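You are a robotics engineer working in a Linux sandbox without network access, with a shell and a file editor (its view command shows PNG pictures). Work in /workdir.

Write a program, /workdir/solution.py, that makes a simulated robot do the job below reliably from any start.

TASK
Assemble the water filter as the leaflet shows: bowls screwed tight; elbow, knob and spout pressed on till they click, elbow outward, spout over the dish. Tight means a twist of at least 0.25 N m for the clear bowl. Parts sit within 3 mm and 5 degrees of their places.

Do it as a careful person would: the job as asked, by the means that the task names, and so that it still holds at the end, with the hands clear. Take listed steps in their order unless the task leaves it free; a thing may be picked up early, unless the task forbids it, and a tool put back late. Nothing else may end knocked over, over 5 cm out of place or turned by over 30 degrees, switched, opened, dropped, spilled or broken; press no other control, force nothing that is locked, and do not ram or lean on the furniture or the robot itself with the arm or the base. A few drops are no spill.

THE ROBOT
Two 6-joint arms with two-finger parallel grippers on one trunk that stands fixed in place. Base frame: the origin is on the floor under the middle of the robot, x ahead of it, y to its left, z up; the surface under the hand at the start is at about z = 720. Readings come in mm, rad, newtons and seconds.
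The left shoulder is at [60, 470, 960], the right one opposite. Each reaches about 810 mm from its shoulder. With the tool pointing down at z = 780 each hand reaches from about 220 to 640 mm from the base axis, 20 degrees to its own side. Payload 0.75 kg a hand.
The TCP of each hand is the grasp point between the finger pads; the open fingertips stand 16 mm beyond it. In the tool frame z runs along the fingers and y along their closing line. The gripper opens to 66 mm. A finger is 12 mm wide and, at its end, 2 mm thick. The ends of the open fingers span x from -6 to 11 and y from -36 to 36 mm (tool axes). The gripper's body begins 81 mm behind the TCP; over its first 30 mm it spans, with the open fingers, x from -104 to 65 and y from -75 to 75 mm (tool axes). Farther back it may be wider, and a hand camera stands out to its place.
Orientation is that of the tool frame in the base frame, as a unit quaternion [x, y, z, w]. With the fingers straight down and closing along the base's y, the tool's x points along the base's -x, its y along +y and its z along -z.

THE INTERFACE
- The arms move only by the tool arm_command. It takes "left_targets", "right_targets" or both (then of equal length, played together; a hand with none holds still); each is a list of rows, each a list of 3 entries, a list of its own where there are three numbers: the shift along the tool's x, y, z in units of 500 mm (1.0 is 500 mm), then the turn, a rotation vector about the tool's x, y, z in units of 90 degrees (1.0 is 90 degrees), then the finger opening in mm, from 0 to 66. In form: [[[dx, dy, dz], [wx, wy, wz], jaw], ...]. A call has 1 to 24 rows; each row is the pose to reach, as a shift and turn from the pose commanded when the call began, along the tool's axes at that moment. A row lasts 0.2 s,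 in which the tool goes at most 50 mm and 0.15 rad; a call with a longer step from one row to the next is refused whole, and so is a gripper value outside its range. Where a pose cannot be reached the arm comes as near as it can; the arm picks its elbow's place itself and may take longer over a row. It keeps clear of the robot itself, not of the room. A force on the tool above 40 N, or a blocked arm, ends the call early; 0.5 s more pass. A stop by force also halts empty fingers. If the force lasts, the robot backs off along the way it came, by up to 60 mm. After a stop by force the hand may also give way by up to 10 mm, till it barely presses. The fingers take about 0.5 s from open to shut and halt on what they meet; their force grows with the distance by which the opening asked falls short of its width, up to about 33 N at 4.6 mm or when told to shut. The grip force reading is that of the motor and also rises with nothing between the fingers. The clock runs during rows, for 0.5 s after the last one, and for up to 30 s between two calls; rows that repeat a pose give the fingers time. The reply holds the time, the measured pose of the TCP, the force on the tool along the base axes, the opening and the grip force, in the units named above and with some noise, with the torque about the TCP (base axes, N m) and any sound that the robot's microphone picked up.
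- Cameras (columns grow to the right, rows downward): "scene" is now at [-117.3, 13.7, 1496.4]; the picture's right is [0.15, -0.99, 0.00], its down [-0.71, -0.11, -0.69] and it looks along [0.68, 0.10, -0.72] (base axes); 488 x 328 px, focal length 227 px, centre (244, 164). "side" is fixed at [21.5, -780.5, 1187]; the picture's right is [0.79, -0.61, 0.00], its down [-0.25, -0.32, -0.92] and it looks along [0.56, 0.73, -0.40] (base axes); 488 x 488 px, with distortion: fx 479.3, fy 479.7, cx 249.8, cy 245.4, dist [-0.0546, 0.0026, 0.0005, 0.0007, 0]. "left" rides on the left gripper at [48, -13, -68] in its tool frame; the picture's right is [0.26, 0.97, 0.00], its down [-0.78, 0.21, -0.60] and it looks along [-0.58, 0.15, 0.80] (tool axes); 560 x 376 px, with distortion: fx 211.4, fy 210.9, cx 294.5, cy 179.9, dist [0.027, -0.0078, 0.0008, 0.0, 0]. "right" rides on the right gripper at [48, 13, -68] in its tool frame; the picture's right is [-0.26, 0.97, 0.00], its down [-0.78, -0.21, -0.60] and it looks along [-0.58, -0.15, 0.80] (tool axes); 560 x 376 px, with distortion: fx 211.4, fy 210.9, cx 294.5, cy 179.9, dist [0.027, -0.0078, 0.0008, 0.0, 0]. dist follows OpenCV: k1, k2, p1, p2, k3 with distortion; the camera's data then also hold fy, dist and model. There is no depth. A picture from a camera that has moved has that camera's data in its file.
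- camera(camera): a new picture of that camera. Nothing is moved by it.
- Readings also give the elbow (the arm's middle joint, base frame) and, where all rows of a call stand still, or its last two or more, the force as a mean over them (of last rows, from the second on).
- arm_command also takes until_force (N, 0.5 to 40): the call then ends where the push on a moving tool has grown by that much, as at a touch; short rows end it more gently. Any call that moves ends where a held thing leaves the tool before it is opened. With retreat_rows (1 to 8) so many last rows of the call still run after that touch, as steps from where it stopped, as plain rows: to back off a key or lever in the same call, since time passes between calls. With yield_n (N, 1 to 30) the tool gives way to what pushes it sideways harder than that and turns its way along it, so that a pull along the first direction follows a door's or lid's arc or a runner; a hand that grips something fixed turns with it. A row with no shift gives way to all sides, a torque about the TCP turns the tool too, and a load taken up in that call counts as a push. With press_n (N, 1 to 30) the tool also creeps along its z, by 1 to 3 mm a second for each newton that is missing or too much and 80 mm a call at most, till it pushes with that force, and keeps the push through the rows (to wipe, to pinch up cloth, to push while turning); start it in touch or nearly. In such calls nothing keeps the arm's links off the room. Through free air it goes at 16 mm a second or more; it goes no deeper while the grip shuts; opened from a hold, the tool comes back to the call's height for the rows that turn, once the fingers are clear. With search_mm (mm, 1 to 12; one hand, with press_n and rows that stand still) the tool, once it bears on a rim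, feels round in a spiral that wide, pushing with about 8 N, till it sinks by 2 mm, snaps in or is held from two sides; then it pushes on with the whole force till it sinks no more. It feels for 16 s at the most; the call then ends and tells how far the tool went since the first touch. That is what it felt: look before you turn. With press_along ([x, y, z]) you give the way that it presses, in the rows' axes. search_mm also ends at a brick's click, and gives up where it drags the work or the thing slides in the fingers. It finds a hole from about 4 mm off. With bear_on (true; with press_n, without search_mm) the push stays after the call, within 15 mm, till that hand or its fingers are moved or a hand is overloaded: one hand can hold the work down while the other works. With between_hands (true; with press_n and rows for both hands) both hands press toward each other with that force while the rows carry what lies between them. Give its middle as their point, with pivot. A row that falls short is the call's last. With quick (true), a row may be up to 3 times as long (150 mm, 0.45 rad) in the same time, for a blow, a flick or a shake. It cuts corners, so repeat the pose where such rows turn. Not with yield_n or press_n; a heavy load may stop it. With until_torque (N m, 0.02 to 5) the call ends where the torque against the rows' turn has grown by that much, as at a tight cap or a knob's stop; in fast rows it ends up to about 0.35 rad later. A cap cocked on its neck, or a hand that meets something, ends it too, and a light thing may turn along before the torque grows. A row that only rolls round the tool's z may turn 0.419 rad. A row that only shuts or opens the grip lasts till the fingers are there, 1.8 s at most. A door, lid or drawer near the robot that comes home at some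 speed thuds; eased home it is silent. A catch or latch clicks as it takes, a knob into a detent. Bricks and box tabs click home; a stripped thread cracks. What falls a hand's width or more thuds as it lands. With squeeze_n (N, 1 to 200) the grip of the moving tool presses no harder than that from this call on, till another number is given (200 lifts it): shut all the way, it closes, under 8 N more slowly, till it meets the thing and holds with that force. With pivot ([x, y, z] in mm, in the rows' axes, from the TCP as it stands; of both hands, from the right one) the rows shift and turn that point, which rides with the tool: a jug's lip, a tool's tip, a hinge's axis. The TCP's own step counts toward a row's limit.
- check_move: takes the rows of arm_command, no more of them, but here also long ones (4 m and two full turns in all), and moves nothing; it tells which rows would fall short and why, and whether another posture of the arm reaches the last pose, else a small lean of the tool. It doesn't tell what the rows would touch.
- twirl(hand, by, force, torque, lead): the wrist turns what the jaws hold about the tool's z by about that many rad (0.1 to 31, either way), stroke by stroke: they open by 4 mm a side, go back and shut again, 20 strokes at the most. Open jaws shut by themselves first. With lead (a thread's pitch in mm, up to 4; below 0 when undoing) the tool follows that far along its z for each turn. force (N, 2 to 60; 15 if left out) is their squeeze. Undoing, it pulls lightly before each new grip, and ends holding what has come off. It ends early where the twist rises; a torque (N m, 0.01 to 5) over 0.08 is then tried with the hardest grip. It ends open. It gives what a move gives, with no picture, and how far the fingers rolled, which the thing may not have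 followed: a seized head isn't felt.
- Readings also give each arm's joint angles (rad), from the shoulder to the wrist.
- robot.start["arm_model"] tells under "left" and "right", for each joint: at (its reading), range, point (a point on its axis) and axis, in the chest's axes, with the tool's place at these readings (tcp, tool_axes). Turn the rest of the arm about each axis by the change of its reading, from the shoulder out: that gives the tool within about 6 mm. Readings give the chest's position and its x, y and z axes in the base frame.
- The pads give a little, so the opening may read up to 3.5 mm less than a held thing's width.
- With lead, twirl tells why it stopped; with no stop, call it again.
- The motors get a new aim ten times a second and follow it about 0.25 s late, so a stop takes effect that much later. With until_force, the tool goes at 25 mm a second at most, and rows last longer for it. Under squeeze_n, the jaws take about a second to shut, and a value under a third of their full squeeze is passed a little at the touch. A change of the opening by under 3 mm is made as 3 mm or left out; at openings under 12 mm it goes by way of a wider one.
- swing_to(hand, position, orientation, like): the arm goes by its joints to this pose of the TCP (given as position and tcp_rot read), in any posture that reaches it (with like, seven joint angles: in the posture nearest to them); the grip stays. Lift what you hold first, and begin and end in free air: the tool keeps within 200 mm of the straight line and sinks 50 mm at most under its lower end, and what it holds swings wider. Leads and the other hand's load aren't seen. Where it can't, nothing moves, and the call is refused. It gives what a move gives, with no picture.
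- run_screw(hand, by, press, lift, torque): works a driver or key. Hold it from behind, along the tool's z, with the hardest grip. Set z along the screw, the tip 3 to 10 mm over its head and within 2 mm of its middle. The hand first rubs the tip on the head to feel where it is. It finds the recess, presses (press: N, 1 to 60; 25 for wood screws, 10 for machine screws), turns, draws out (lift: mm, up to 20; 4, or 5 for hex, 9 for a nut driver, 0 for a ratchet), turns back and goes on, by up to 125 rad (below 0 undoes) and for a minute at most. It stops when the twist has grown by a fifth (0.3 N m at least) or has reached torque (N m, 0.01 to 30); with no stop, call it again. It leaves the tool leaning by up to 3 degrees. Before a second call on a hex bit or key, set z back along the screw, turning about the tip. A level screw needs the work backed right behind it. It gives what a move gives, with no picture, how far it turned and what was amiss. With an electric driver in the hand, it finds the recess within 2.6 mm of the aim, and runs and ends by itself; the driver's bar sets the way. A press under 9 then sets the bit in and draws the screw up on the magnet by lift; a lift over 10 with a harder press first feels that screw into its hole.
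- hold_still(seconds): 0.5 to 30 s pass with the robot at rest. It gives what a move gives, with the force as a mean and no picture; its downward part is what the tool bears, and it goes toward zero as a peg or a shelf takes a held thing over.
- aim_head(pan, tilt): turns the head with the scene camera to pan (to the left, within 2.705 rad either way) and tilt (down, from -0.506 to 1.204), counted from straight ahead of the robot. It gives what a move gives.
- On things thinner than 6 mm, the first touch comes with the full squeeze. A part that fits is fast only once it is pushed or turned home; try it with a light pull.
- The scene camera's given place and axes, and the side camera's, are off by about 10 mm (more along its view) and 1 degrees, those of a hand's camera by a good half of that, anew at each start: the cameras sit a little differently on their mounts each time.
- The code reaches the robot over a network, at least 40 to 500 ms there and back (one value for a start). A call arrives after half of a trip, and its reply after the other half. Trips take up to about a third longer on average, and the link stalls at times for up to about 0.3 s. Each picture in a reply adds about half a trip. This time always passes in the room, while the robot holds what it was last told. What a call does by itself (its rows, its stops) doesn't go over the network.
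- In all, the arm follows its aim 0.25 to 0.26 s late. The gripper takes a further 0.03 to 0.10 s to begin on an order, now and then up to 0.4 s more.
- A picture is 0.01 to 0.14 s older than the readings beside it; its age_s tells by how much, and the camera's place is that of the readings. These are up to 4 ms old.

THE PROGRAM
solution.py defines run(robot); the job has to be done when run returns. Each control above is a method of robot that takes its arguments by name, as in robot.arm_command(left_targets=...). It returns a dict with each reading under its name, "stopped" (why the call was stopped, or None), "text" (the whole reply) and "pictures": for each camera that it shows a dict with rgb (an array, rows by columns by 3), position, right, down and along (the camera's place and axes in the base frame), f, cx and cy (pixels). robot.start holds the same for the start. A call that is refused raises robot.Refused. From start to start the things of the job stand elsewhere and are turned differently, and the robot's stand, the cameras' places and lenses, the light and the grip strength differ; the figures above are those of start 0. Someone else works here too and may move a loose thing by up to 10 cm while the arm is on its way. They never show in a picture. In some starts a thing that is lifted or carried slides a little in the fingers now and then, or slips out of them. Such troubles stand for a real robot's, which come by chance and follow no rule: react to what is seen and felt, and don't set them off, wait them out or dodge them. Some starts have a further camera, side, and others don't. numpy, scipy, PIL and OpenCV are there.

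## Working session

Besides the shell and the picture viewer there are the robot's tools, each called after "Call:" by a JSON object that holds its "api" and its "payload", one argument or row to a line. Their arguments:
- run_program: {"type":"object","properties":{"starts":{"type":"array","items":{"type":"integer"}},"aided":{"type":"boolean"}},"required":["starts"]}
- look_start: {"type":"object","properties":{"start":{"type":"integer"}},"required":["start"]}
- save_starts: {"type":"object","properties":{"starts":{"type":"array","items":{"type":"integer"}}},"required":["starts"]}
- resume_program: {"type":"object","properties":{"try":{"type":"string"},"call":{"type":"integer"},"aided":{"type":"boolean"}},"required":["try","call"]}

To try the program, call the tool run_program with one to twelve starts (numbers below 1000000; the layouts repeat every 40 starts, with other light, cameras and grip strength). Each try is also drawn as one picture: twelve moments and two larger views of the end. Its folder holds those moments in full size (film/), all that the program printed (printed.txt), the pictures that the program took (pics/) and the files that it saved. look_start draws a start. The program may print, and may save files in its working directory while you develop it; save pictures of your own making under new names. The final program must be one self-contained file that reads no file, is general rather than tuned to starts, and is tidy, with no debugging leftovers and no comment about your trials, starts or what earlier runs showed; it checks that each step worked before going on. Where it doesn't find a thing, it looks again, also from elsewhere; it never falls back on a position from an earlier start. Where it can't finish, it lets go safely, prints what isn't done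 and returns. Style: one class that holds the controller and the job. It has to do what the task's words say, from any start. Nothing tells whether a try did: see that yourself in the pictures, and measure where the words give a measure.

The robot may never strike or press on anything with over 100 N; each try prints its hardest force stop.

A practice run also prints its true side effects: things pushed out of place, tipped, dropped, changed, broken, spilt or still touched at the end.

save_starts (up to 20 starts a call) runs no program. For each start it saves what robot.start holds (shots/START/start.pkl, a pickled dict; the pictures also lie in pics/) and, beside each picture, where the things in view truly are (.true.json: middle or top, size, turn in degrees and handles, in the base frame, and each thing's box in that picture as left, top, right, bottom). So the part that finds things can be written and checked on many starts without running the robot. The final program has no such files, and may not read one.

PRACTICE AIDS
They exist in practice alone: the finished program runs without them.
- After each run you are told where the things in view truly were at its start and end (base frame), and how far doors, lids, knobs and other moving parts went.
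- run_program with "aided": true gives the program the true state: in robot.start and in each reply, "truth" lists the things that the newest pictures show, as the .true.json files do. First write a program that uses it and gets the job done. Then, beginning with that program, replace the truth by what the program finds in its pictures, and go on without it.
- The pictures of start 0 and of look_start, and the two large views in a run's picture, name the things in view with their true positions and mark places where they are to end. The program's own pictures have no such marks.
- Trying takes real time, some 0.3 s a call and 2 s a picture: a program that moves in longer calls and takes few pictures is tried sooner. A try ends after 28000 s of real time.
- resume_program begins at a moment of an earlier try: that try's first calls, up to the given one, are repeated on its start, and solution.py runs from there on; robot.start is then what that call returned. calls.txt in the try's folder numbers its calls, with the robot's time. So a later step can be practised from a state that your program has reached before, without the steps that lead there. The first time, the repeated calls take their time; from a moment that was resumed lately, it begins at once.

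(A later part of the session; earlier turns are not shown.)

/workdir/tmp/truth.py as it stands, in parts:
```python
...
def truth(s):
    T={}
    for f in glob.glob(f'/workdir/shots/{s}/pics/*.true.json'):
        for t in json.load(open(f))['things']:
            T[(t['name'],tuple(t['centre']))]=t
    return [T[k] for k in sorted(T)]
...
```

```bash
cd /workdir && cat dev/src/g_handle.py
```

```text
    # ------------------------------------------------------------ taking and putting

    def screens(self, thing):
        """The shapes that may hide a thing, or the base, from a camera."""
        near = [(other.kind.form, other.pose) for other in self.things
                if other is not thing and other.pose is not None and other.name != 'ring']
        return near + ([(BASE.form, self.base)] if thing else [])

    def refit(self, views, thing, guess, mm=10, degrees=10, reaches=(14, 8, 5, 3, 2)):
        """Fits a resting thing, which is free to slide and turn on the table and hardly else."""
        tilt = dict(spout=6, elbow=5, ring=4).get(thing.name, 1.5)
        known = belief((mm, mm, tilt), (tilt, tilt, degrees), inv(guess) @ shift(guess[:3, 3]))
        return fit(views, thing.kind.form, guess, known, reaches, self.screens(thing))

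    def take(self, move):
        """Looks at a thing from ever closer, grips it and lifts it clear."""
        arm, thing, hold = move.arm, move.thing, move.grip
        arm.jaw = opening_for(move.width)
        self.travel(arm, self.solve(arm, thing.pose @ hold @ shift(-STAND_OFF * Z)))
        for back in (25, 0):
            view = self.look(arm)
            result = self.refit([view], thing, thing.pose, *((10, 10) if back else (3, 4, (6, 3, 2))))
            self.note('close', thing.name, result.share, result.count, untwist(inv(thing.pose) @ result.pose) * [1, 1, 1, 57, 57, 57], view=view, fits=[result])
            if result.share < thing.kind.clarity:
                raise Trouble(f'the {thing.name} is not where it was')
            thing.pose = result.pose
            if back:
                self.glide(arm, thing.pose @ hold @ shift(-back * Z))
        try:
            self.arrive(arm, thing.pose @ hold, 8 * Z, self.tool(arm)[:3, 2], 0.9)
        except OutOfReach:
            if norm((self.tool(arm) - thing.pose @ hold)[:3, 3]) > move.width / 3:
                raise
        self.set_jaw(arm, 0, squeeze_n=200)
        self.note('gripped', self.reading(arm, 'width'), self.reading(arm, 'grasp_force'))
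        if not max(move.width - 7, 1.5) < self.reading(arm, 'width') < move.width + 1.5:
            raise Trouble(f'the fingers missed the {thing.name}')
        pose = inv(self.tool(arm)) @ thing.pose
        pose[1, 3] -= carry(pose @ hold, PAD)[1]
        arm.load = NS(thing=thing, pose=pose, width=move.width, origin=thing.pose)
        self.glide(arm, shift(self.lift_for(thing) * Z) @ self.tool(arm))
        self.check_load(arm)

    def check_load(self, arm):
        """Sees how the load sits between the pads, where it may have slid or swung."""
        load, view = arm.load, self.look(arm)
        if not max(load.width - 7, 1.5) < view.width < load.width + 4:
            raise Trouble(f'the {load.thing.name} has slipped')
        guess, pads = view.tool @ load.pose, inv(load.pose) @ shift(PAD)
        known = belief((3, 0.4, 3), (4 if load.thing.name == 'spout' else 1.5, 5, 1.5), pads)
        result = max((fit([view], load.thing.kind.form, guess, known, reaches) for reaches in ((4, 3, 2), (16, 9, 5, 3, 2))),
                     key=lambda result: result.count)
        self.note('held', load.thing.name, result.share, result.count, untwist(inv(guess) @ result.pose) * [1, 1, 1, 57, 57, 57], self.reading(arm, 'width'), view=view, fits=[result])
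        if result.share > load.thing.kind.clarity:
            load.pose = inv(view.tool) @ result.pose
        load.thing.pose = view.tool @ load.pose
        return view

    def track_base(self, *views):
        """Follows the base, which slides under a light push, and all that sits on it. Returns its pose as the views have it."""
        result = fit(views, BASE.form, self.base, belief((4, 4, 2), (0.4, 0.4, 0.8)), (10, 6, 3, 2), self.screens(None))
        if result.share < 0.7:
            starts = [*self.base @ shift(circle(16, 0, 6))] + ([self.spot_base(views)] if len(views) > 1 else [])
            results = [fit(views, BASE.form, start, belief((15, 15, 2), (0.4, 0.4, 4)), (24, 16, 10, 6, 3, 2), self.screens(None)) for start in starts]
            result = max([result] + results, key=lambda result: result.merit)
        self.note('base', result.share, result.count, untwist(inv(self.base) @ result.pose) * [1, 1, 1, 57, 57, 57], view=views[0], fits=[result])
        if result.share < 0.5:
            raise Trouble('the base is not where it was')
        self.base = shift([*result.pose[:2, 3], TABLE]) @ spin(2, untwist(result.pose)[5])
        for thing in self.things:
            if thing.seat is not None:
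                thing.pose = self.base @ thing.seat
        return result.pose

    def hover(self, move):
        """Brings the load over where it is to go, and returns the tool pose that would put it there."""
        arm, kind = move.arm, move.thing.kind
        place = self.base @ move.seat if move.stopover is None else move.stopover
        place = frame(place[:3, 3], place[:3, 2], (move.put @ arm.load.pose if kind.symmetric else place)[:3, 0])
        seat, above = inv(self.base) @ place, shift((kind.rise if move.on_base else LIFT) * Z)
        self.travel(arm, self.solve(arm, above @ place @ inv(arm.load.pose)))
        view = self.check_load(arm)
        goal = (self.track_base(view) @ seat if move.on_base else place) @ inv(arm.load.pose)
        self.glide(arm, above @ goal)
        return goal

    def back_off(self, arm, way):
        self.glide(arm, shift(way) @ self.tool(arm))
        self.swing(arm, self.joints(arm))

    def release(self, arm):
        load, arm.load = arm.load, None
        load.thing.pose = self.tool(arm) @ load.pose
        self.set_jaw(arm, opening_for(load.width))
        self.back_off(arm, -STAND_OFF * self.tool(arm)[:3, 2])

    def set_down(self, arm, goal):
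        """Lowers the load till it bears, and lets go."""
        self.arrive(arm, shift(8 * Z) @ goal, arm.load.pose[:3, 3], -Z, 2)
        self.press(arm, 2, 6)
        self.release(arm)

    def lower_in(self, move):
        """Lowers the load into its seat or onto its peg, feeling round for it if it stops on the rim."""
        arm, kind = move.arm, move.thing.kind
        for _ in range(3):
            goal = self.hover(move)
            self.arrive(arm, shift((kind.mouth + 7) * Z) @ goal, arm.load.pose[:3, 3], -Z)
            for options in ({}, dict(search_mm=4)):
                self.press(arm, 4, 6, **options)
                height = (self.tool(arm) @ arm.load.pose - goal @ arm.load.pose)[2, 3]
                self.note('lowered', move.thing.name, untwist(inv(goal @ arm.load.pose) @ self.tool(arm) @ arm.load.pose) * [1, 1, 1, 57, 57, 57], self.reading(arm, 'wrist_force'), self.reply['stopped'])
                if height < kind.drop + max(kind.mouth / 2, 4):
                    return
            self.back_off(arm, (kind.rise - height) * Z)
        raise Trouble(f'the {move.thing.name} does not go into its seat')

    # ------------------------------------------------------------ the joints of the filter

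    def hook_ring(self, move):
        """Hooks the ring's far side over the neck, draws it snug, levels it and lets it fall."""
        arm, goal = move.arm, self.hover(move)
        centre = (goal @ arm.load.pose)[:3, 3]
        held = unit((carry(goal, PAD) - centre) * [1, 1, 0])
        far = frame(centre - 25 * held, Z, held)
        stages = [far @ shift([-slack, 0, NECK_TOP - DECK + height]) @ spin(1, -tilt) @ inv(far) @ goal
                  for tilt, height, slack in ((HOOK, 5, 2.5), (HOOK, -4.5, 2.5), (HOOK, -4.5, -3), (0.62 * HOOK, -6, -4))]
        self.arrive(arm, stages[0], arm.load.pose[:3, 3], -Z)
        for stage in stages[1:]:
            self.glide(arm, stage, 3)
            self.note('hook', untwist(inv(far) @ self.tool(arm) @ inv(goal) @ far) * [1, 1, 1, 57, 57, 57] - [0, 0, NECK_TOP - DECK, 0, 0, 0], self.reading(arm, 'wrist_force'))
        self.relax(arm)
        arm.load = None
        self.set_jaw(arm, 16)
        self.back_off(arm, LIFT * Z)

    def wipe_ring(self, ring, pose):
        """Wipes the high side of a cocked ring off the neck's rim with the shut fingertips."""
        out = unit(-pose[:3, 2] * [1, 1, 0])
        spot = frame(ring.pose[:3, 3] + 25.5 * out + (NECK_TOP - DECK + 8) * Z, Z, out)
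        lean, aside, roll = np.radians(mesh((-10, 0, 10, 20, 30), (-30, -15, 0, 15, 30), (0, 180)))
        poses = spot @ spin(0, aside) @ pointing(np.zeros(3), 0, lean, roll) @ shift(-TIP)
        arm, tool = self.best_pose(poses, 3 * np.abs(aside) + 6 * np.abs(lean - 0.1), 0, ring)
        arm.jaw, base = 0.0, self.base
        self.travel(arm, self.solve(arm, shift(30 * Z) @ tool))
        self.arrive(arm, self.track_base(self.look(arm)) @ inv(base) @ tool, TIP, -Z)
        self.press(arm, 3, 4)
        self.note('wipe', carry(inv(spot) @ self.tool(arm), TIP), self.reading(arm, 'wrist_force'))
        self.press(arm, 3, 8, aside=6 * out)
        self.note('wipe', carry(inv(spot) @ self.tool(arm), TIP), self.reading(arm, 'wrist_force'))
        self.back_off(arm, LIFT * Z + 4 * out)

    def screw(self, bowl):
        """Runs a bowl down its thread, stroke by stroke, and tightens it. The light grip slips at the thread's end."""
        arm, stroke = self.stroke_for(bowl)
        arm.jaw, turned = 66.0, 0.0
        self.travel(arm, self.solve(arm, shift(35 * Z) @ self.base @ bowl.seat @ stroke[0]))
        sinking = shift(np.outer(np.linspace(0, 1 + PITCH * len(stroke) / 36, len(stroke)), -Z))
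        while turned < 5:
            seat = self.track_base(self.look(arm)) @ bowl.seat
            self.glide(arm, seat @ stroke[0], 8)
            self.settle(arm, seat @ stroke[0], 8 * Z, Z, 1.2)
            self.set_jaw(arm, 0, squeeze_n=12)
            stopped = self.follow(arm, self.solve(arm, seat @ sinking @ stroke)[1:], until_torque=0.14)
            count = norm(untwist(inv(seat @ stroke) @ self.tool(arm))[:, 3:]).argmin()
            turned += max(count, 1) / 36
            self.note('stroke', turned, self.twist_felt(arm), self.reading(arm, 'wrist_force'), self.reading(arm, 'width'), bool(stopped))
            bowl.fast = bool(stopped or self.twist_felt(arm) > 0.2) and self.tighten(arm)
            self.set_jaw(arm, 66)
            if bowl.fast:
                break
            self.follow(arm, self.solve(arm, seat @ stroke[count::-1]))
        self.back_off(arm, LIFT * Z)

    def tighten(self, arm):
        """Rolls the wrist on in small steps with the full grip. Tells whether the twist rose far enough."""
        self.set_jaw(arm, 0, squeeze_n=200)
        for _ in range(16):
            step = np.clip(0.8 * GIVE[5] * (TIGHT + 0.08 - self.twist_felt(arm)), 0.004, 0.012)
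            self.send(arm, np.tile(arm.aim + [0, 0, 0, 0, 0, step], (3, 1)))
            self.note('tighten', self.twist_felt(arm), self.joints(arm)[5] * 57)
            if self.twist_felt(arm) > TIGHT:
                return True
        return False

    def inspect(self, thing):
        """Sees how a thing lies at its seat, from several sides unless the first look is good. Returns its pose, if it is there."""
        views, form = [self.look(self.last_arm)], thing.kind.form
        cocked = spin(2, AROUND[::2]) @ shift([26.5, 0, 2]) @ spin(1, 0.3) @ shift([-27, 0, -2])
        starts, known = ([UPRIGHT, *cocked], belief(1, 1.5)) if thing.name == 'ring' else ([UPRIGHT], belief((1, 1, 4), (1.5, 1.5, 10)))
        for again in (False, True):
            views = self.views_of(thing.pose[:3, 3], 3, away=(130, 190)) if again else views
            seat = self.track_base(*views) @ thing.seat
            result = max((fit(views, form, seat @ start, known, (6, 4, 3, 2), self.screens(thing)) for start in starts), key=lambda result: result.merit)
            error = untwist(inv(seat) @ result.pose)
            self.note('inspect', thing.name, result.share, result.count, error * [1, 1, 1, 57, 57, 57], view=views[0], fits=[result])
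            seen = result.share > thing.kind.clarity and result.count > 15
            seated = seen and norm(error[:3]) < 2.5 and norm(error[3:5 if thing.kind.symmetric else 6]) < np.radians(4)
            if seated or again:
                return seated, result.pose if seen else None

    # ------------------------------------------------------------ the job

    def carry_out(self, move):
        """Takes a thing and leaves it in its seat or at a stopover."""
        arm, thing = move.arm, move.thing
        self.note('move', thing.name, arm.name, move.cost, move.leg, np.degrees(angle((thing.pose @ move.grip)[:3, 2], -Z)), np.degrees(angle(move.put[:3, 2], -Z)), move.width, move.stopover is None)
        thing.in_doubt = True
        thing.tried.append((arm, thing.pose @ move.grip))
        self.take(move)
        if not move.on_base:
            self.set_down(arm, self.hover(move))
        elif thing.name == 'ring':
            self.hook_ring(move)
        else:
            self.lower_in(move)
            thing.fast = thing.name in PRESS_FITS and move.stopover is None and self.push_till_click(arm, arm.load.pose[:3, 3])
            self.release(arm)
        thing.in_doubt = False
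        if move.stopover is None:
            thing.seat, thing.pose = move.seat, self.base @ move.seat

    def finish(self, thing):
        """Works on a thing that was left in its seat. Tells whether it is done; if it has to be taken anew, it loses its seat."""
        if thing.name == 'bowl' and not thing.fast:
            self.screw(thing)
        seated, pose = self.inspect(thing)
        if thing.fast or seated and thing.name not in PRESS_FITS + ('bowl',):
            if not seated:
                print(f'The {thing.name} is fast, but does not look quite in its place.')
            return True
        if thing.name == 'ring' and pose is not None:
            self.wipe_ring(thing, pose)
        else:
            thing.seat, thing.pose, thing.in_doubt = None, thing.pose if pose is None else pose, pose is None
        return False

    def free_hands(self):
        """Puts back what a hand still holds, and draws the hands out from among the parts."""
        for arm in self.arms:
            if arm.load and self.reading(arm, 'width') > 1.5:
                goal = arm.load.origin @ inv(arm.load.pose)
                self.travel(arm, self.solve(arm, shift(LIFT * Z) @ goal))
                self.set_down(arm, goal)
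            arm.load = None
            if self.tool(arm)[2, 3] < TABLE + 130:
                self.set_jaw(arm, opening_for(self.reading(arm, 'width')))
                self.back_off(arm, 15 * Z - 30 * self.tool(arm)[:3, 2])

    def recover(self):
        """Frees the hands after a mishap, and finds the base and all that is in doubt."""
        self.free_hands()
        self.track_base(*self.views_of(self.base[:3, 3], 3, 80, (220, 300)))
        for thing in self.things:
            if thing.in_doubt:
                self.seek(thing)
                thing.in_doubt = False

    def persist(self, attempt, *arguments):
        """Repeats an attempt till it tells of success, setting things right after each mishap."""
        trouble = None
        for _ in range(14):
            try:
                if trouble or any(thing.in_doubt for thing in self.things):
                    self.recover()
                    trouble = None
                if attempt(*arguments):
                    return
            except Trouble as mishap:
                trouble = mishap
                self.note('trouble', trouble, loud=True)
        raise trouble or Trouble('it would not go')

    def loose(self, name):
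        return [thing for thing in self.named(name) if thing.seat is None]

    def fit_part(self, name, seat):
        """Takes a step of the leaflet one stage on. Tells whether it is done."""
        for thing in self.things:
            if thing.seat is seat:
                return self.finish(thing)
        move = min((self.plan(thing, seat) for thing in self.loose(name)), key=lambda move: move.cost)
        if not np.isfinite(move.cost):
            raise Trouble(f'no hand can bring the {name} to its seat')
        self.carry_out(move)
        return False

    def clear_early(self, thing):
        """Moves a part that the growing filter would shut in to a roomier place, while it can still be reached."""
        turn = max(index for index, (name, _) in enumerate(STEPS) if name == thing.name)
        gone = [thing] + [other for name, _ in STEPS[:turn] for other in self.named(name)]
        later = self.obstacles(gone) + [(KINDS[name].room, self.base @ seat) for name, seat in STEPS[:turn]]
        cost = self.plan(thing, STEPS[turn][1], later).cost
        move = self.plan(thing, STEPS[turn][1], later, early=True) if cost > 4.5 else None
        if move and move.cost < cost - 1:
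            self.carry_out(move)
        return True

    def prepare(self):
        views = self.calibrate()
        self.things = [NS(name=name, kind=KINDS[name], pose=None, seat=None, fast=False, in_doubt=False, tried=[])
                       for name in [*KINDS] + 2 * ['ring', 'bowl']]
        self.survey(self.things, views)
        self.unseen = []

    def beside_base(self):
        return [thing for thing in self.things if thing.name in {name for name, _ in STEPS[3:]}
                and distance(BASE.room, carry(inv(self.base) @ thing.pose, thing.kind.middle)) < 130]

    def assemble(self):
        self.prepare()
        for thing in self.beside_base():
            self.persist(self.clear_early, thing)
        for name, seat in STEPS:
            self.persist(self.fit_part, name, seat)
        for arm in self.arms:
            self.travel(arm, arm.home)
```

```bash
cd /workdir && cat solution.py; cat dev/harness.py; cat dev/zoom.py; cat tmp/p1.py; cat tmp/lg.sh; ls runs | tail -20; du -sh runs; df -h /workdir | tail -1
```

```text
import sys; sys.path.insert(0,'/workdir/dev')
from harness import *
@guarded
def run(robot):
    whole(Dev(robot))
import pickle,time,os,sys,copy,traceback
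from show import *
import job
class Counted:
    def __init__(s,robot,n=0): s.r=robot; s.n=n; s.start=robot.start; s.Refused=robot.Refused; s.truth=robot.start.get('truth'); s.log=[]; s.pic=None; s.wait=0
    def __getattr__(s,name):
        f=getattr(s.r,name)
        def call(**kw):
            t=time.time(); r=f(**kw); s.n+=1; s.wait+=time.time()-t
            if r.get('truth'): s.truth=r['truth']
            if name=='camera': s.pic=r['pictures'][kw['camera']]
            else:
                o={k:(len(v) if k.endswith('targets') else np.round(v,2).tolist() if isinstance(v,(list,float)) else v) for k,v in kw.items()}
                with open('calls_dev.txt','a') as g: g.write(f"#{s.n} {name} {o} :: {r['text']}\n".replace('\n',' | ')+'\n')
            return r
        return call
def fmt(w):
    if isinstance(w,(float,np.floating)): return f'{w:.2f}'
    if isinstance(w,np.ndarray): return '['+' '.join(f'{x:.1f}' if abs(x)>=3 else f'{x:.2f}' for x in w.ravel())+']'
    return str(w)
class Dev(job.FilterAssembly):
    def __init__(s,robot,resume=None):
        s.t0=time.time()
        if not resume: super().__init__(Counted(robot))
        else:
            s.robot=Counted(robot)
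            st=pickle.load(open(f'/workdir/runs/{resume[0]}/state{resume[1]}.pkl','rb')); s.__dict__.update(st); s.robot.n=resume[1]
    def note(s,*words,view=None,fits=(),loud=False):
        if view is not None and hasattr(view,'arm'):
            with open('notes.pkl','ab') as f: pickle.dump(dict(n=s.robot.n,words=words,arm=view.arm.name,mount=view.arm.mount,pose=view.pose,tool=view.tool,width=view.width,table=s.tables[view.arm.name],fit=fits[0].pose if fits else None,base=s.base,things=[(t.name,t.pose) for t in s.things],truth=view.truth,png=cv2.imencode('.png',view.raw['rgb'])[1],cam={k:v for k,v in view.raw.items() if k!='rgb'}),f)
        line=f'#{s.robot.n} '+' '.join(fmt(w) for w in words)
        with open('log.txt','a') as f: f.write(line+'\n')
        if loud: print(line)
        if view is not None:
            os.makedirs('ov',exist_ok=True); im=draw(view,fits,2)
            cv2.imwrite(f"ov/{s.robot.n:04d}_{words[0].split()[0]}.jpg",(im[::-1,::-1] if hasattr(view,'arm') else im)[...,::-1],[1,92])
    def follow(s,arm,path,*a,**k):
        q0,aim0,tr0=s.joints(arm),arm.aim.copy(),arm.trend.copy(); r=super().follow(arm,path,*a,**k)
        with open('servo.pkl','ab') as f: pickle.dump(dict(n=s.robot.n,arm=arm.name,q0=q0,goal=path[-1],q1=s.joints(arm),aim0=aim0,aim1=arm.aim,tr0=tr0,tr1=arm.trend,k=k,stop=r,adrift=arm.adrift,F=s.reading(arm,'wrist_force')),f)
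        return r
    def look(s,c):
        v=super().look(c); v.raw=s.robot.pic; v.truth=s.robot.truth; return v
    def say(s,*w,**k): s.note(*w,loud=True,**k)
    def checkpoint(s,tag=''):
        pickle.dump({k:v for k,v in s.__dict__.items() if k not in('robot','t0','reply') and not callable(v)}|dict(reply={k:v for k,v in s.reply.items() if k!='pictures'}),open(f'state{s.robot.n}.pkl','wb')); s.note('checkpoint',tag)
    def keep(s,view,tag=''):
        "save a view for offline work"
        d=NS(picture=view.raw,table=s.tables[view.arm.name if hasattr(view,'arm') else 'scene'],pose=view.pose,tag=tag,n=s.robot.n,truth=view.truth,base=s.base,
             **(dict(arm=view.arm.name,mount=view.arm.mount,q=view.q,width=view.width) if hasattr(view,'arm') else {}))
        with open('views.pkl','ab') as f: pickle.dump(d,f)
    def true(s,name):
        return [t for t in s.robot.start['truth'] if name in t['name']]
    def done(s): print(f'calls {s.robot.n} real {time.time()-s.t0:.0f}s cpu {time.process_time():.0f}s sim {s.reply["clock"]} mem {__import__("resource").getrusage(0).ru_maxrss//1000}')
def load_views(run):
    out=[]
    with open(f'/workdir/runs/{run}/views.pkl','rb') as f:
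        while True:
            try: d=pickle.load(f)
            except EOFError: return out
            V=make_view(d.picture,d.table); V.__dict__.update({k:v for k,v in d.__dict__.items() if k!='picture'}); V.raw=d.picture['rgb']
            if hasattr(d,'mount'): mask_fingers(V,d.mount,d.width)
            out.append(V)
NAMEMAP={'red seal ring':'ring','sediment candle':'sediment','carbon candle':'carbon','ceramic candle':'ceramic','drip dish':'dish','drip grid':'grid','clear bowl':'bowl','blue inlet elbow':'elbow','green knob':'knob','chrome spout':'spout'}
def resume(robot,run,n):
    J=Dev(robot,(run,n)); J.reply=robot.start
    for t in J.things:
        t.kind=KINDS[t.name]
        for k,v in dict(fast=False,in_doubt=False,tried=[]).items(): t.__dict__.setdefault(k,v)
        if t.seat is not None: t.seat=min((s for n,s in STEPS if n==t.name),key=lambda s:norm((s-t.seat).ravel()))
    return J
def state(J,a,tag=''):
    r=J.reply; J.say(tag,'tcp',J.tool(a)[:3,3]-J.base[:3,3],*(['load',untwist(inv(J.base@a.load.thing.seat)@J.tool(a)@a.load.pose)*[1,1,1,57,57,57]] if a.load else []),'F',J.reading(a,'wrist_force'),'M',J.reading(a,'moment'),'w',J.reading(a,'width'),J.reading(a,'grasp_force'),
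        ' | '.join(l for l in r['text'].split('\n') if not l.startswith(('left','right','chest','head','clock','stops so'))))
def rel(J,names):
    "truth of the things in the newest picture, relative to the base's origin"
    b=[t for t in J.robot.truth if 'base' in t['name']]
    if not b: return 'no base'
    b=b[0]; B=shift([*b['centre'][:2],720])@spin(2,np.radians(b['yaw']+90))
    return f"base {b['centre'][:2]} {b['yaw']} "+' '.join(f"{t['name'].split()[-1]}{carry(inv(B),np.array(t['centre'])).round().astype(int).tolist()} y{t['yaw']:.0f} t{t['tilt']}" for t in J.robot.truth if any(n in t['name'] for n in names) and norm(carry(inv(B),np.array(t['centre']))[:1])<45 and abs(carry(inv(B),np.array(t['centre']))[1])<230)
def guarded(f):
    def run(robot):
        try: f(robot)
        except Exception as e:
            tb=traceback.extract_tb(e.__traceback__); print('EXC',repr(e)[:200],' < '.join(f'{t.name}:{t.lineno}' for t in tb[::-1][:6]))
    return run

def whole(J,first=0,last=99):
    try:
        if not J.things:
            J.prepare(); J.checkpoint('surveyed')
            for t in J.beside_base(): J.persist(J.clear_early,t)
            J.checkpoint('cleared')
        for k,(name,seat) in list(enumerate(STEPS))[first:last]:
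            J.persist(J.fit_part,name,seat); J.note('truth',rel(J,[name])); J.checkpoint(f'step {k+1}')
        for a in J.arms: J.travel(a,a.home)
    finally: J.done()
"""zoom.py run:sel ... -> tmp/s.png crops around the fitted thing (from notes.pkl)"""
import sys,re; sys.path.insert(0,'/workdir/dev')
from harness import *
def notes(run):
    f=open(f'/workdir/runs/{run}/notes.pkl','rb')
    try:
        while True: yield NS(**pickle.load(f))
    except EOFError: pass
def view_of(d):
    V=make_view(d.cam|dict(rgb=cv2.imdecode(d.png,1)),d.table); V.pose,V.tool,V.width=d.pose,d.tool,d.width; mask_fingers(V,d.mount,d.width); return V
if __name__=='__main__':
    I,L=[],[]; size=int(sys.argv[1]); sc=float(sys.argv[2]); cols=int(sys.argv[3])
    for arg in sys.argv[4:]:
        run,sel=arg.split(':')
        for d in notes(run):
            tag=f'{d.n} {d.words[0]} {d.words[1] if isinstance(d.words[1],str) else ""}'
            if re.search(sel,tag):
                V=view_of(d); K=KINDS.get(d.words[1],BASE) if isinstance(d.words[1],str) else BASE
                c=project(V,carry(inv(V.pose)@d.fit,K.middle)); c=np.clip(c,0,[560,376])
                I.append(draw(V,[(K.form,d.fit)],3,(c[0]-size/2,c[1]-size/2,size,min(size,376)))[::-1,::-1].copy()); L.append(run[4:].replace('start','')+' '+tag)
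    sheet(I[:30],'/workdir/tmp/s.png',cols=cols,scale=sc,rot=False,labels=L[:30])
import sys,glob; sys.path.insert(0,'/workdir/dev')
from harness import *
from multiprocessing import Pool
RUNS=[49,50,58,61,71,40,43,59,55,44,78,69]
def surveyed():
    out={}
    for run in sorted(glob.glob('/workdir/runs/0[3-9]*_start*'))+sorted(glob.glob('/workdir/runs/029_start*')):
        if os.path.exists(run+'/log.txt'):
            for l in open(run+'/log.txt'):
                if 'checkpoint surveyed' in l: out.setdefault(int(run.split('start')[1])%40,f"{run}/state{l.split()[0][1:]}.pkl")
    return out
def load(s):
    J=job.FilterAssembly.__new__(job.FilterAssembly)
    if s in RUNS:
        J.__dict__.update(pickle.load(open(glob.glob(f'/workdir/runs/024_start{s}/state*.pkl')[0],'rb'))); T,J.table=pickle.load(open(f'/workdir/tmp/found{s}.pkl','rb'))
    else: J.__dict__.update(pickle.load(open(surveyed()[s%40],'rb'))); T=[(t.name,t.pose) for t in J.things]
    J.things=[NS(name=n,kind=KINDS[n],pose=p,seat=None,fast=False,in_doubt=False,tried=[]) for n,p in T]; J.unseen=[]
    return J
tl=lambda T:int(round(np.degrees(angle(T[:3,2],-Z))))
def leg(m): return f"{m.arm.name[0].upper()}{m.leg:.1f}({tl(m.thing.pose@m.grip)},{tl(m.put)})"
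def one(s):
    J=load(s); out=[f'{s} {J.base[:2,3].round()}']; t0=time.time()
    def co(m): out.append(f'EARLY {m.thing.name[:3]}:{leg(m)}'); m.thing.pose=m.stopover
    J.carry_out=co
    for t in J.beside_base(): J.clear_early(t)
    for name,seat in STEPS:
        o=f'{name[:3]}:'
        for k in range(4):
            m=min((J.plan(t,seat) for t in J.loose(name)),key=lambda m:m.cost)
            if not np.isfinite(m.cost): o+='NONE'; m.thing=J.loose(name)[0]; break
            o+=leg(m)
            if m.stopover is None: break
            m.thing.pose=m.stopover
        if k>(name=='bowl') or m.cost>3.5 or 'NONE' in o: out.append(o)
        m.thing.pose=J.base@seat; m.thing.seat=seat
        if name=='bowl':
            try:
                a,S=J.stroke_for(m.thing)
                if len(S)<11 or tl(S[0])>14: out.append(f'[{a.name[0]}{len(S)},{tl(S[0])}]')
            except Trouble: out.append('[NOSCREW]')
    return ' '.join(out)+f' {time.time()-t0:.0f}s'
if __name__=='__main__':
    for o in Pool(2).imap(one,[int(a) for a in sys.argv[1:]] or RUNS): print(o)
#!/bin/bash
# lg.sh RUN from to [grep -v pattern]
awk -v a=$2 -v b=$3 '{n=substr($1,2)+0; if(n>=a&&n<=b)print}' /workdir/runs/$1/log.txt | grep -vE "${4:-checkpoint|settled}" | cut -c1-${5:-140}
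026_start62
026_start67
026_start77
026_start99
027_start67
028_start62
029_start101
029_start111
029_start118
029_start139
029_start80
029_start84
030_start0
030_start1
031_start41
031_start42
031_start45
031_start46
031_start47
031_start48
2.5G	runs
/dev/vda        252G  4.1G   78G   5% /
```

```bash
cd /workdir && for r in 41 42 45 47 48; do echo == $r; tmp/lg.sh 031_start$r $(grep 'checkpoint step 13' runs/031_start$r/log.txt | cut -d' ' -f1 | tr -d '#') 2000 'checkpoint|settled|base' 150 | head -16; done; ls tmp/truth.py && cat tmp/truth.py
```

```text
== 41
#766 inspect grid 0.92 47 [-0.78 0.64 0.65 0.14 -0.49 0.02]
#766 move spout right 6.67 2.52 14.58 80.00 9 False
#768 close spout 0.56 101 [-1.06 3.4 -0.36 1.67 0.53 -1.62]
#770 close spout 0.54 97 [-0.09 0.56 -0.09 0.17 0.07 0.70]
#773 gripped [8.1] [33.4]
#775 held spout 0.53 73 [-1.02 -0.36 0.72 -0.01 0.49 1.04] [8.1]
#778 held spout 0.67 99 [3.4 -5.2 0.75 -2.47 -1.72 -1.45] [8.1]
#783 lowered spout [-0.38 -1.13 14.8 -0.69 -0.35 0.32] [-4.5 -3.0 5.0] None
#784 lowered spout [1.80 -3.7 13.8 -0.85 0.63 0.51] [-1.50 -0.40 4.1] None
#788 held spout 0.49 75 [1.73 -7.3 0.93 -3.5 -0.84 1.88] [8.1]
#793 lowered spout [3.4 0.61 -0.03 0.21 -0.68 -0.19] [-1.90 -0.60 1.00] None
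#796 move spout right 1.55 1.55 49.50 50.00 9 True
#798 close spout 0.23 40 [-2.47 -0.38 -0.22 0.56 1.82 -2.09]
#798 trouble the spout is not where it was
#858 found spout 0.69 0.54 0.43 [926.4 -485.1 724.8 -0.13 2.23 -2.07]
#858 trouble no hand can bring the spout to its seat
== 42
#731 inspect grid 0.87 46 [0.09 1.35 -0.78 -0.17 0.45 0.79]
#731 move spout right 7.57 4.30 11.94 80.00 9 False
#734 close spout 0.59 64 [2.55 -1.17 0.81 -0.47 -1.35 -1.18]
#736 close spout 0.62 37 [-0.09 -3.6 -0.53 -2.14 -0.05 -0.16]
#739 gripped [8.2] [28.0]
#741 held spout 0.67 49 [-2.28 -2.29 1.81 -2.08 1.21 -3.5] [8.2]
#744 held spout 0.53 39 [-0.34 0.08 -0.07 -0.11 0.17 -0.41] [8.2]
#748 lowered spout [-1.75 -1.02 15.1 -0.41 0.44 -0.03] [-3.4 -1.30 6.1] None
#749 lowered spout [-2.04 -8.3 7.2 0.30 4.4 -0.81] [-0.30 -0.60 0.70] stopped in row 6 (right hand): it sank and bears again, or is held from two side
#753 held spout 0.53 39 [0.25 -0.24 3.4 -0.04 -0.14 0.75] [8.2]
#759 lowered spout [0.43 -1.81 18.6 -1.17 -0.39 -0.02] [-4.3 -1.00 5.7] None
#760 trouble stopped in row 6 (right hand): the held thing left the tool; the commanded pose is now the measured one
#763 trouble there is no free way for the arm
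#818 found spout 0.73 0.62 0.43 [941.4 -616.6 727.9 -0.06 2.21 -2.17]
#818 trouble no hand can bring the spout to its seat
#824 trouble no hand can bring the spout to its seat
== 45
#975 inspect grid 0.97 56 [1.30 -0.18 -1.16 0.48 0.46 -0.05]
#975 move spout right 6.64 3.40 42.80 50.00 9 False
#978 close spout 0.67 81 [0.05 -3.9 -2.65 3.2 -0.81 0.86]
#980 close spout 0.71 82 [-0.48 -0.47 -1.61 -0.07 -0.30 1.84]
#984 trouble stopped in row 1 (right hand): the force on the tool passed its limit at 43 N (the readings are from after the stop); the commanded pose 
#1003 found spout 1.19 0.79 0.81 [479.6 -443.8 730.0 1.35 -1.06 -1.02]
#1003 move spout right 9.13 1.35 2.79 2.50 9 False
#1005 close spout 0.74 58 [0.10 -5.5 -2.81 4.9 0.59 0.34]
#1007 close spout 0.74 53 [0.17 3.1 -1.12 3.4 0.29 0.05]
#1012 trouble stopped in row 1 (right hand): the force on the tool passed its limit at 46 N (the readings are from after the stop); the commanded pose
#1031 found spout 1.14 0.78 0.77 [479.2 -443.4 730.2 1.35 -1.04 -1.04]
#1031 move spout right 8.89 5.64 41.53 50.00 20 False
#1034 close spout 0.87 58 [1.64 -3.0 -8.3 2.37 -0.82 0.01]
#1036 close spout 0.79 53 [0.06 2.37 0.46 0.85 0.37 0.03]
#1039 gripped [19.7] [33.6]
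#1041 held spout 0.45 22 [0.13 0.56 0.73 1.90 0.09 0.03] [19.7]
== 47
#721 inspect grid 0.85 40 [-0.13 -0.41 0.23 0.08 -0.10 -0.01]
#721 move spout right 9.68 1.84 8.76 2.50 20 False
#723 close spout 0.70 62 [-1.45 -5.6 7.0 0.39 1.06 3.6]
#725 close spout 0.55 46 [1.60 0.88 0.05 0.06 -0.57 -0.27]
#728 gripped [20.4] [32.5]
#730 held spout 0.50 60 [-0.04 -0.32 2.46 1.68 -0.99 0.82] [20.4]
#732 held spout 0.76 90 [-0.29 0.38 -0.78 0.20 0.21 0.75] [20.4]
#739 move spout right 4.87 1.61 27.81 65.00 9 False
#741 close spout 0.69 80 [-3.1 -8.5 -5.6 3.2 1.26 1.37]
#743 close spout 0.64 75 [1.35 0.89 -1.23 -1.21 -0.74 -1.57]
#751 gripped [8.4] [32.8]
#753 held spout 0.69 68 [0.19 1.22 -2.55 -1.55 -0.77 -0.90] [8.1]
#756 held spout 0.56 55 [-0.47 1.83 0.30 0.51 0.39 -0.47] [8.1]
#765 lowered spout [-2.31 -0.09 14.9 0.27 0.38 -0.34] [-4.7 -1.70 1.50] None
#766 lowered spout [-2.96 -3.1 0.93 -0.31 0.51 0.01] [-1.90 -1.00 1.00] stopped in row 6 (right hand): it sank and bears again, or is held from two si
#769 move spout right 0.77 0.77 50.50 50.00 9 True
== 48
#865 inspect grid 0.74 35 [0.00 -0.63 0.51 0.05 -0.02 0.01]
#865 trouble no hand can bring the spout to its seat
#875 trouble no hand can bring the spout to its seat
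#881 trouble no hand can bring the spout to its seat
#888 trouble no hand can bring the spout to its seat
#894 trouble no hand can bring the spout to its seat
#901 trouble no hand can bring the spout to its seat
#907 trouble no hand can bring the spout to its seat
#914 trouble no hand can bring the spout to its seat
#920 trouble no hand can bring the spout to its seat
#926 trouble no hand can bring the spout to its seat
#932 trouble no hand can bring the spout to its seat
#938 trouble no hand can bring the spout to its seat
#945 trouble no hand can bring the spout to its seat
#952 trouble no hand can bring the spout to its seat
tmp/truth.py
import json,glob,pickle
def truth(s):
    T={}
    for f in glob.glob(f'/workdir/shots/{s}/pics/*.true.json'):
        for t in json.load(open(f))['things']:
            T[(t['name'],tuple(t['centre']))]=t
    return [T[k] for k in sorted(T)]
if __name__=='__main__':
  for s in range(40):
    T=truth(s)
    o=f'{s:2d}'
    for n in ['filter base','chrome spout','blue inlet elbow','leaflet']:
        for t in T:
            if t['name']==n: o+=f" {n.split()[-1]} {[int(x) for x in t['centre']]} y{int(t['yaw'])} t{t['tilt']}"
    o+=' | '+' '.join(f"{t['name'].split()[-1]}:t{t['tilt']},z{int(t['centre'][2])}" for t in T if (t['name'].split()[-1] in('candle','dish','grid','knob','ring') and t['tilt']!=0) or (t['name']=='clear bowl' and (t['tilt']!=92 or t['centre'][2]!=748)))
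    print(o)
  import numpy as np
  for n in ['bowl','candle','dish','grid','knob','elbow','spout','ring']:
    P=np.array([t['centre'] for s in range(40) for t in truth(s) if t['name'].endswith(n)])
    print(n,len(P),P.min(0),P.max(0))
```

View /workdir/start0/pics/000_side.png

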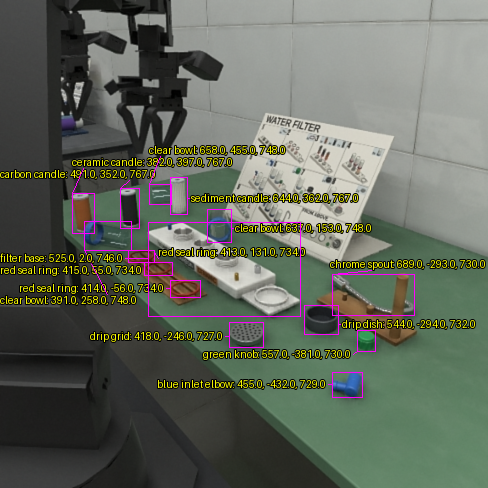

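```bash
cd /workdir && python3 tmp/truth.py | cut -c1-170; python3 - <<'E'
import sys; sys.path.insert(0,'tmp')
from truth import truth
for t in truth(0):
    if t['name'] in('chrome spout','blue inlet elbow','filter base'): print(t)
print(set(t['name'] for t in truth(0)))
E
```

```text
 0 base [525, 2, 746] y-90 t0 spout [689, -293, 730] y-14 t89 elbow [455, -432, 729] y-60 t92 | 
 1 base [425, 52, 746] y-90 t0 spout [591, -356, 734] y3 t97 elbow [615, -167, 729] y-180 t92 | 
 2 base [425, -98, 746] y-90 t0 spout [585, -469, 730] y-33 t88 elbow [588, -284, 729] y14 t92 leaflet [689, -16, 853] y-89 t0 | 
 3 base [425, -48, 746] y-90 t0 spout [515, -412, 738] y163 t93 elbow [332, -290, 729] y2 t92 leaflet [657, 16, 853] y-87 t0 | 
 4 base [475, -148, 746] y-90 t0 spout [468, -568, 730] y116 t93 elbow [666, -536, 729] y118 t92 | 
 5 base [475, -98, 746] y-90 t0 spout [412, -494, 730] y-78 t93 elbow [576, -111, 729] y129 t92 | 
 6 base [425, -48, 746] y-90 t0 spout [425, -384, 730] y-7 t93 elbow [544, -44, 729] y159 t92 | 
 7 base [425, 2, 746] y-90 t0 spout [533, -355, 730] y36 t90 elbow [525, -74, 729] y-155 t92 leaflet [716, 15, 853] y-84 t0 | bowl:t0,z769
 8 base [525, -48, 746] y-90 t0 spout [654, -413, 735] y166 t94 elbow [518, -360, 729] y-72 t92 | 
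 9 base [475, -48, 746] y-90 t0 spout [573, -169, 734] y-50 t79 elbow [498, -458, 729] y155 t92 | 
10 base [425, -48, 746] y-90 t0 spout [520, -414, 806] y-90 t0 elbow [596, -374, 729] y81 t92 leaflet [716, -63, 853] y-89 t0 | 
11 base [475, -98, 746] y-90 t0 spout [572, -485, 733] y-171 t89 elbow [630, -159, 729] y-172 t92 | 
12 base [425, -48, 746] y-90 t0 spout [502, -356, 730] y-140 t90 elbow [402, -372, 729] y-49 t92 leaflet [715, -89, 853] y-94 t0 | 
13 base [425, 2, 746] y-90 t0 spout [653, -401, 730] y-31 t93 elbow [480, -327, 729] y-135 t92 leaflet [693, 10, 853] y-89 t0 | 
14 base [425, 2, 746] y-90 t0 spout [338, -371, 730] y85 t93 elbow [274, -314, 729] y177 t92 leaflet [701, -35, 853] y-90 t0 | 
15 base [425, -48, 746] y-90 t0 spout [525, -435, 735] y-25 t97 elbow [408, -312, 729] y173 t92 leaflet [594, -61, 853] y-92 t0 | 
16 base [425, 52, 746] y-90 t0 spout [587, -295, 733] y-112 t89 elbow [269, -311, 729] y53 t92 leaflet [710, 77, 853] y-85 t0 | 
17 base [425, 2, 746] y-90 t0 spout [665, -415, 730] y0 t93 elbow [568, -23, 729] y-6 t92 leaflet [722, 67, 853] y-90 t0 | 
18 base [475, -148, 746] y-90 t0 spout [367, -334, 735] y-97 t97 elbow [608, -482, 733] y73 t111 | 
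19 base [375, 52, 746] y-90 t0 spout [468, -376, 730] y-114 t90 elbow [241, -284, 729] y155 t92 leaflet [585, 176, 853] y-77 t0 | bowl:t0,z769
20 base [475, -98, 746] y-90 t0 spout [635, -494, 730] y-43 t89 elbow [569, -186, 729] y-16 t92 leaflet [757, -67, 853] y-98 t0 | 
21 base [475, 52, 746] y-90 t0 spout [334, -260, 726] y65 t90 elbow [581, -118, 729] y129 t92 | 
22 base [375, 52, 746] y-90 t0 spout [266, -299, 730] y173 t93 elbow [378, -388, 729] y-116 t92 | 
23 base [425, -98, 746] y-90 t0 spout [688, -372, 730] y12 t93 elbow [307, -302, 729] y49 t92 | 
24 base [475, 2, 746] y-90 t0 spout [565, -386, 734] y-75 t96 elbow [346, -142, 729] y-64 t92 leaflet [715, -41, 853] y-89 t0 | 
25 base [375, -98, 746] y-90 t0 spout [427, -459, 735] y-126 t97 elbow [509, -257, 729] y-133 t92 leaflet [646, -95, 853] y-89 t0 | 
26 base [475, -98, 746] y-90 t0 spout [545, -294, 730] y100 t93 elbow [440, -439, 729] y28 t92 | 
27 base [375, 2, 746] y-90 t0 spout [428, -424, 733] y164 t89 elbow [343, -275, 729] y93 t92 leaflet [666, -22, 853] y-79 t0 | 
28 base [425, -148, 746] y-90 t0 spout [650, -478, 730] y168 t93 elbow [428, -580, 729] y58 t92 leaflet [722, -103, 853] y-84 t0 | 
29 base [475, -48, 746] y-90 t0 spout [643, -435, 733] y-115 t89 elbow [577, -227, 729] y68 t92 | bowl:t0,z769
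30 base [475, 2, 746] y-90 t0 spout [517, -409, 735] y-67 t97 elbow [602, -426, 729] y-17 t92 | 
31 base [425, 2, 746] y-90 t0 spout [465, -376, 734] y31 t94 elbow [557, -234, 733] y-40 t77 leaflet [705, -62, 853] y-84 t0 | 
32 base [475, 52, 746] y-90 t0 spout [539, -211, 730] y-76 t93 elbow [401, -385, 729] y134 t92 | 
33 base [475, -98, 746] y-90 t0 spout [448, -429, 730] y179 t93 elbow [580, -275, 729] y-135 t92 leaflet [725, -161, 853] y-92 t0 | 
34 base [475, -98, 746] y-90 t0 spout [552, -522, 733] y168 t89 elbow [682, -389, 729] y98 t92 leaflet [746, -115, 853] y-87 t0 | bowl:t0,z769
35 base [425, -48, 746] y-90 t0 spout [500, -439, 732] y27 t94 elbow [523, -195, 729] y147 t92 | 
36 base [475, -48, 746] y-90 t0 spout [505, -435, 730] y178 t89 elbow [600, -72, 729] y-37 t92 | 
37 base [425, 52, 746] y-90 t0 spout [542, -336, 730] y-91 t90 elbow [295, -228, 729] y51 t92 leaflet [712, -13, 853] y-90 t0 | 
38 base [375, -148, 746] y-90 t0 spout [485, -555, 731] y41 t93 elbow [284, -353, 729] y80 t92 leaflet [670, -170, 853] y-98 t0 | bowl:t0,z769
39 base [425, -98, 746] y-90 t0 spout [483, -459, 734] y-121 t96 elbow [525, -256, 729] y156 t92 leaflet [720, -113, 853] y-83 t0 | 
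bowl 120 [209. -30. 748.] [716. 547. 769.]
candle 120 [273. -72. 767.] [712. 544. 767.]
dish 40 [ 282. -523.  732.] [690. -49. 732.]
grid 40 [ 251. -508.  727.] [ 746. -131.  727.]
knob 40 [ 278. -478.  730.] [710.  26. 730.]
elbow 40 [ 241. -580.  729.] [682. -23. 733.]
spout 40 [ 266. -568.  726.] [ 689. -169.  806.]
ring 120 [ 260. -205.  734.] [415. 182. 734.]
{'name': 'blue inlet elbow', 'centre': [455.0, -432.0, 729.0], 'size': [36.0, 19.0, 34.0], 'yaw': -60.0, 'tilt': 92, 'foot_top_z': [717.0, 740.0]}
{'name': 'chrome spout', 'centre': [689.0, -293.0, 730.0], 'size': [90.0, 42.0, 157.0], 'yaw': -14.0, 'tilt': 89, 'foot_top_z': [698.0, 762.0]}
{'name': 'filter base', 'centre': [525.0, 2.0, 746.0], 'size': [447.0, 100.0, 52.0], 'yaw': -90.0, 'tilt': 0, 'foot_top_z': [720.0, 772.0], 'box': [77, 113, 309, 189]}
{'green knob', 'chrome spout', 'blue inlet elbow', 'red seal ring', 'ceramic candle', 'sediment candle', 'filter base', 'drip dish', 'clear bowl', 'drip grid', 'carbon candle'}
```

```bash
cd /workdir && tmp/lg.sh 031_start45 1041 1120 'checkpoint|settled' 150 | head -30; tmp/lg.sh 031_start47 766 800 'checkpoint|settled' 150 | head; python3 dev/zoom.py 260 0.5 3 '031_start45:^(1034|1036|1041|104[3-6]) (close|held)' '031_start47:^(725|730) (close|held)'
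```

```text
#1041 held spout 0.45 22 [0.13 0.56 0.73 1.90 0.09 0.03] [19.7]
#1044 held spout 0.55 27 [-0.12 -0.23 0.34 0.60 0.43 -0.38] [19.6]
#1044 base 0.78 18 [-1.56 4.6 0.22 -0.01 0.01 2.97]
#1048 lowered spout [0.43 -1.51 9.6 -0.55 -0.29 0.04] [-7.4 -4.6 8.5] None
#1049 lowered spout [6.9 -1.97 -4.9 -0.83 0.99 0.23] [3.3 0.90 2.30] stopped in row 6 (right hand): it sank and bears again, or is held from two sides
#1052 move spout right 0.81 0.81 51.21 50.00 9 True
#1054 close spout 0.60 90 [0.26 -2.31 3.4 -1.94 -0.36 -0.00]
#1056 close spout 0.53 61 [0.16 0.03 -0.12 0.07 -0.12 0.52]
#1064 gripped [8.3] [33.1]
#1066 held spout 0.45 25 [0.11 -1.26 -0.35 -0.61 -0.19 0.43] [8.3]
#1068 held spout 0.47 25 [-1.36 -1.11 -0.61 -0.05 0.57 -0.35] [8.2]
#1068 base 0.88 7 [-1.13 -4.1 0.23 0.00 -0.00 -0.11]
#1074 lowered spout [-0.01 -0.99 11.1 -0.64 0.17 -0.15] [-2.20 -3.6 4.3] None
#1075 lowered spout [-9.7 -12.8 10.0 -1.01 0.14 0.57] [-6.5 -2.70 5.7] None
#1079 held spout 0.48 26 [2.51 1.82 0.18 1.11 -1.61 0.72] [8.2]
#1079 base 0.90 9 [-0.39 0.15 0.06 -0.01 0.00 -0.06]
#1084 lowered spout [0.75 -0.23 10.9 -0.58 -0.05 -0.41] [-1.50 -0.70 7.1] None
#1085 lowered spout [8.6 2.01 10.1 -0.86 0.83 -0.29] [2.10 2.10 3.1] None
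#1089 held spout 0.55 34 [2.02 -0.55 0.12 -0.99 -1.03 1.08] [8.2]
#1089 base 0.89 8 [0.02 0.15 -0.00 -0.00 -0.00 -0.02]
#1096 lowered spout [-1.64 -0.28 10.6 -0.50 -0.03 -0.76] [-4.6 -2.60 6.1] None
#1097 lowered spout [-10.1 -5.6 10.4 -0.22 0.07 -0.36] [-5.7 -3.2 4.3] None
#1099 trouble the spout does not go into its seat
#1114 base 0.88 160 [-1.23 -0.48 1.12 -0.04 -0.12 -1.95]
#766 lowered spout [-2.96 -3.1 0.93 -0.31 0.51 0.01] [-1.90 -1.00 1.00] stopped in row 6 (right hand): it sank and bears again, or is held from two si
#769 move spout right 0.77 0.77 50.50 50.00 9 True
#772 close spout 0.66 62 [-0.34 -3.5 0.04 -1.20 -1.01 4.0]
#774 close spout 0.79 60 [-0.02 -0.08 0.22 2.69 -1.02 -0.03]
#777 gripped [8.1] [32.8]
#779 held spout 0.68 26 [0.22 -1.69 0.10 -2.99 0.37 0.97] [8.1]
#781 held spout 0.66 25 [0.20 0.28 0.02 0.23 -0.16 0.01] [8.1]
#781 base 0.93 27 [0.89 0.24 0.11 -0.01 0.01 -0.09]
#786 lowered spout [-1.08 0.10 14.4 0.08 0.82 0.06] [-1.60 -2.50 7.7] None
#787 lowered spout [-9.1 -7.0 14.1 -0.28 0.76 0.77] [-6.1 -3.1 4.4] None
```

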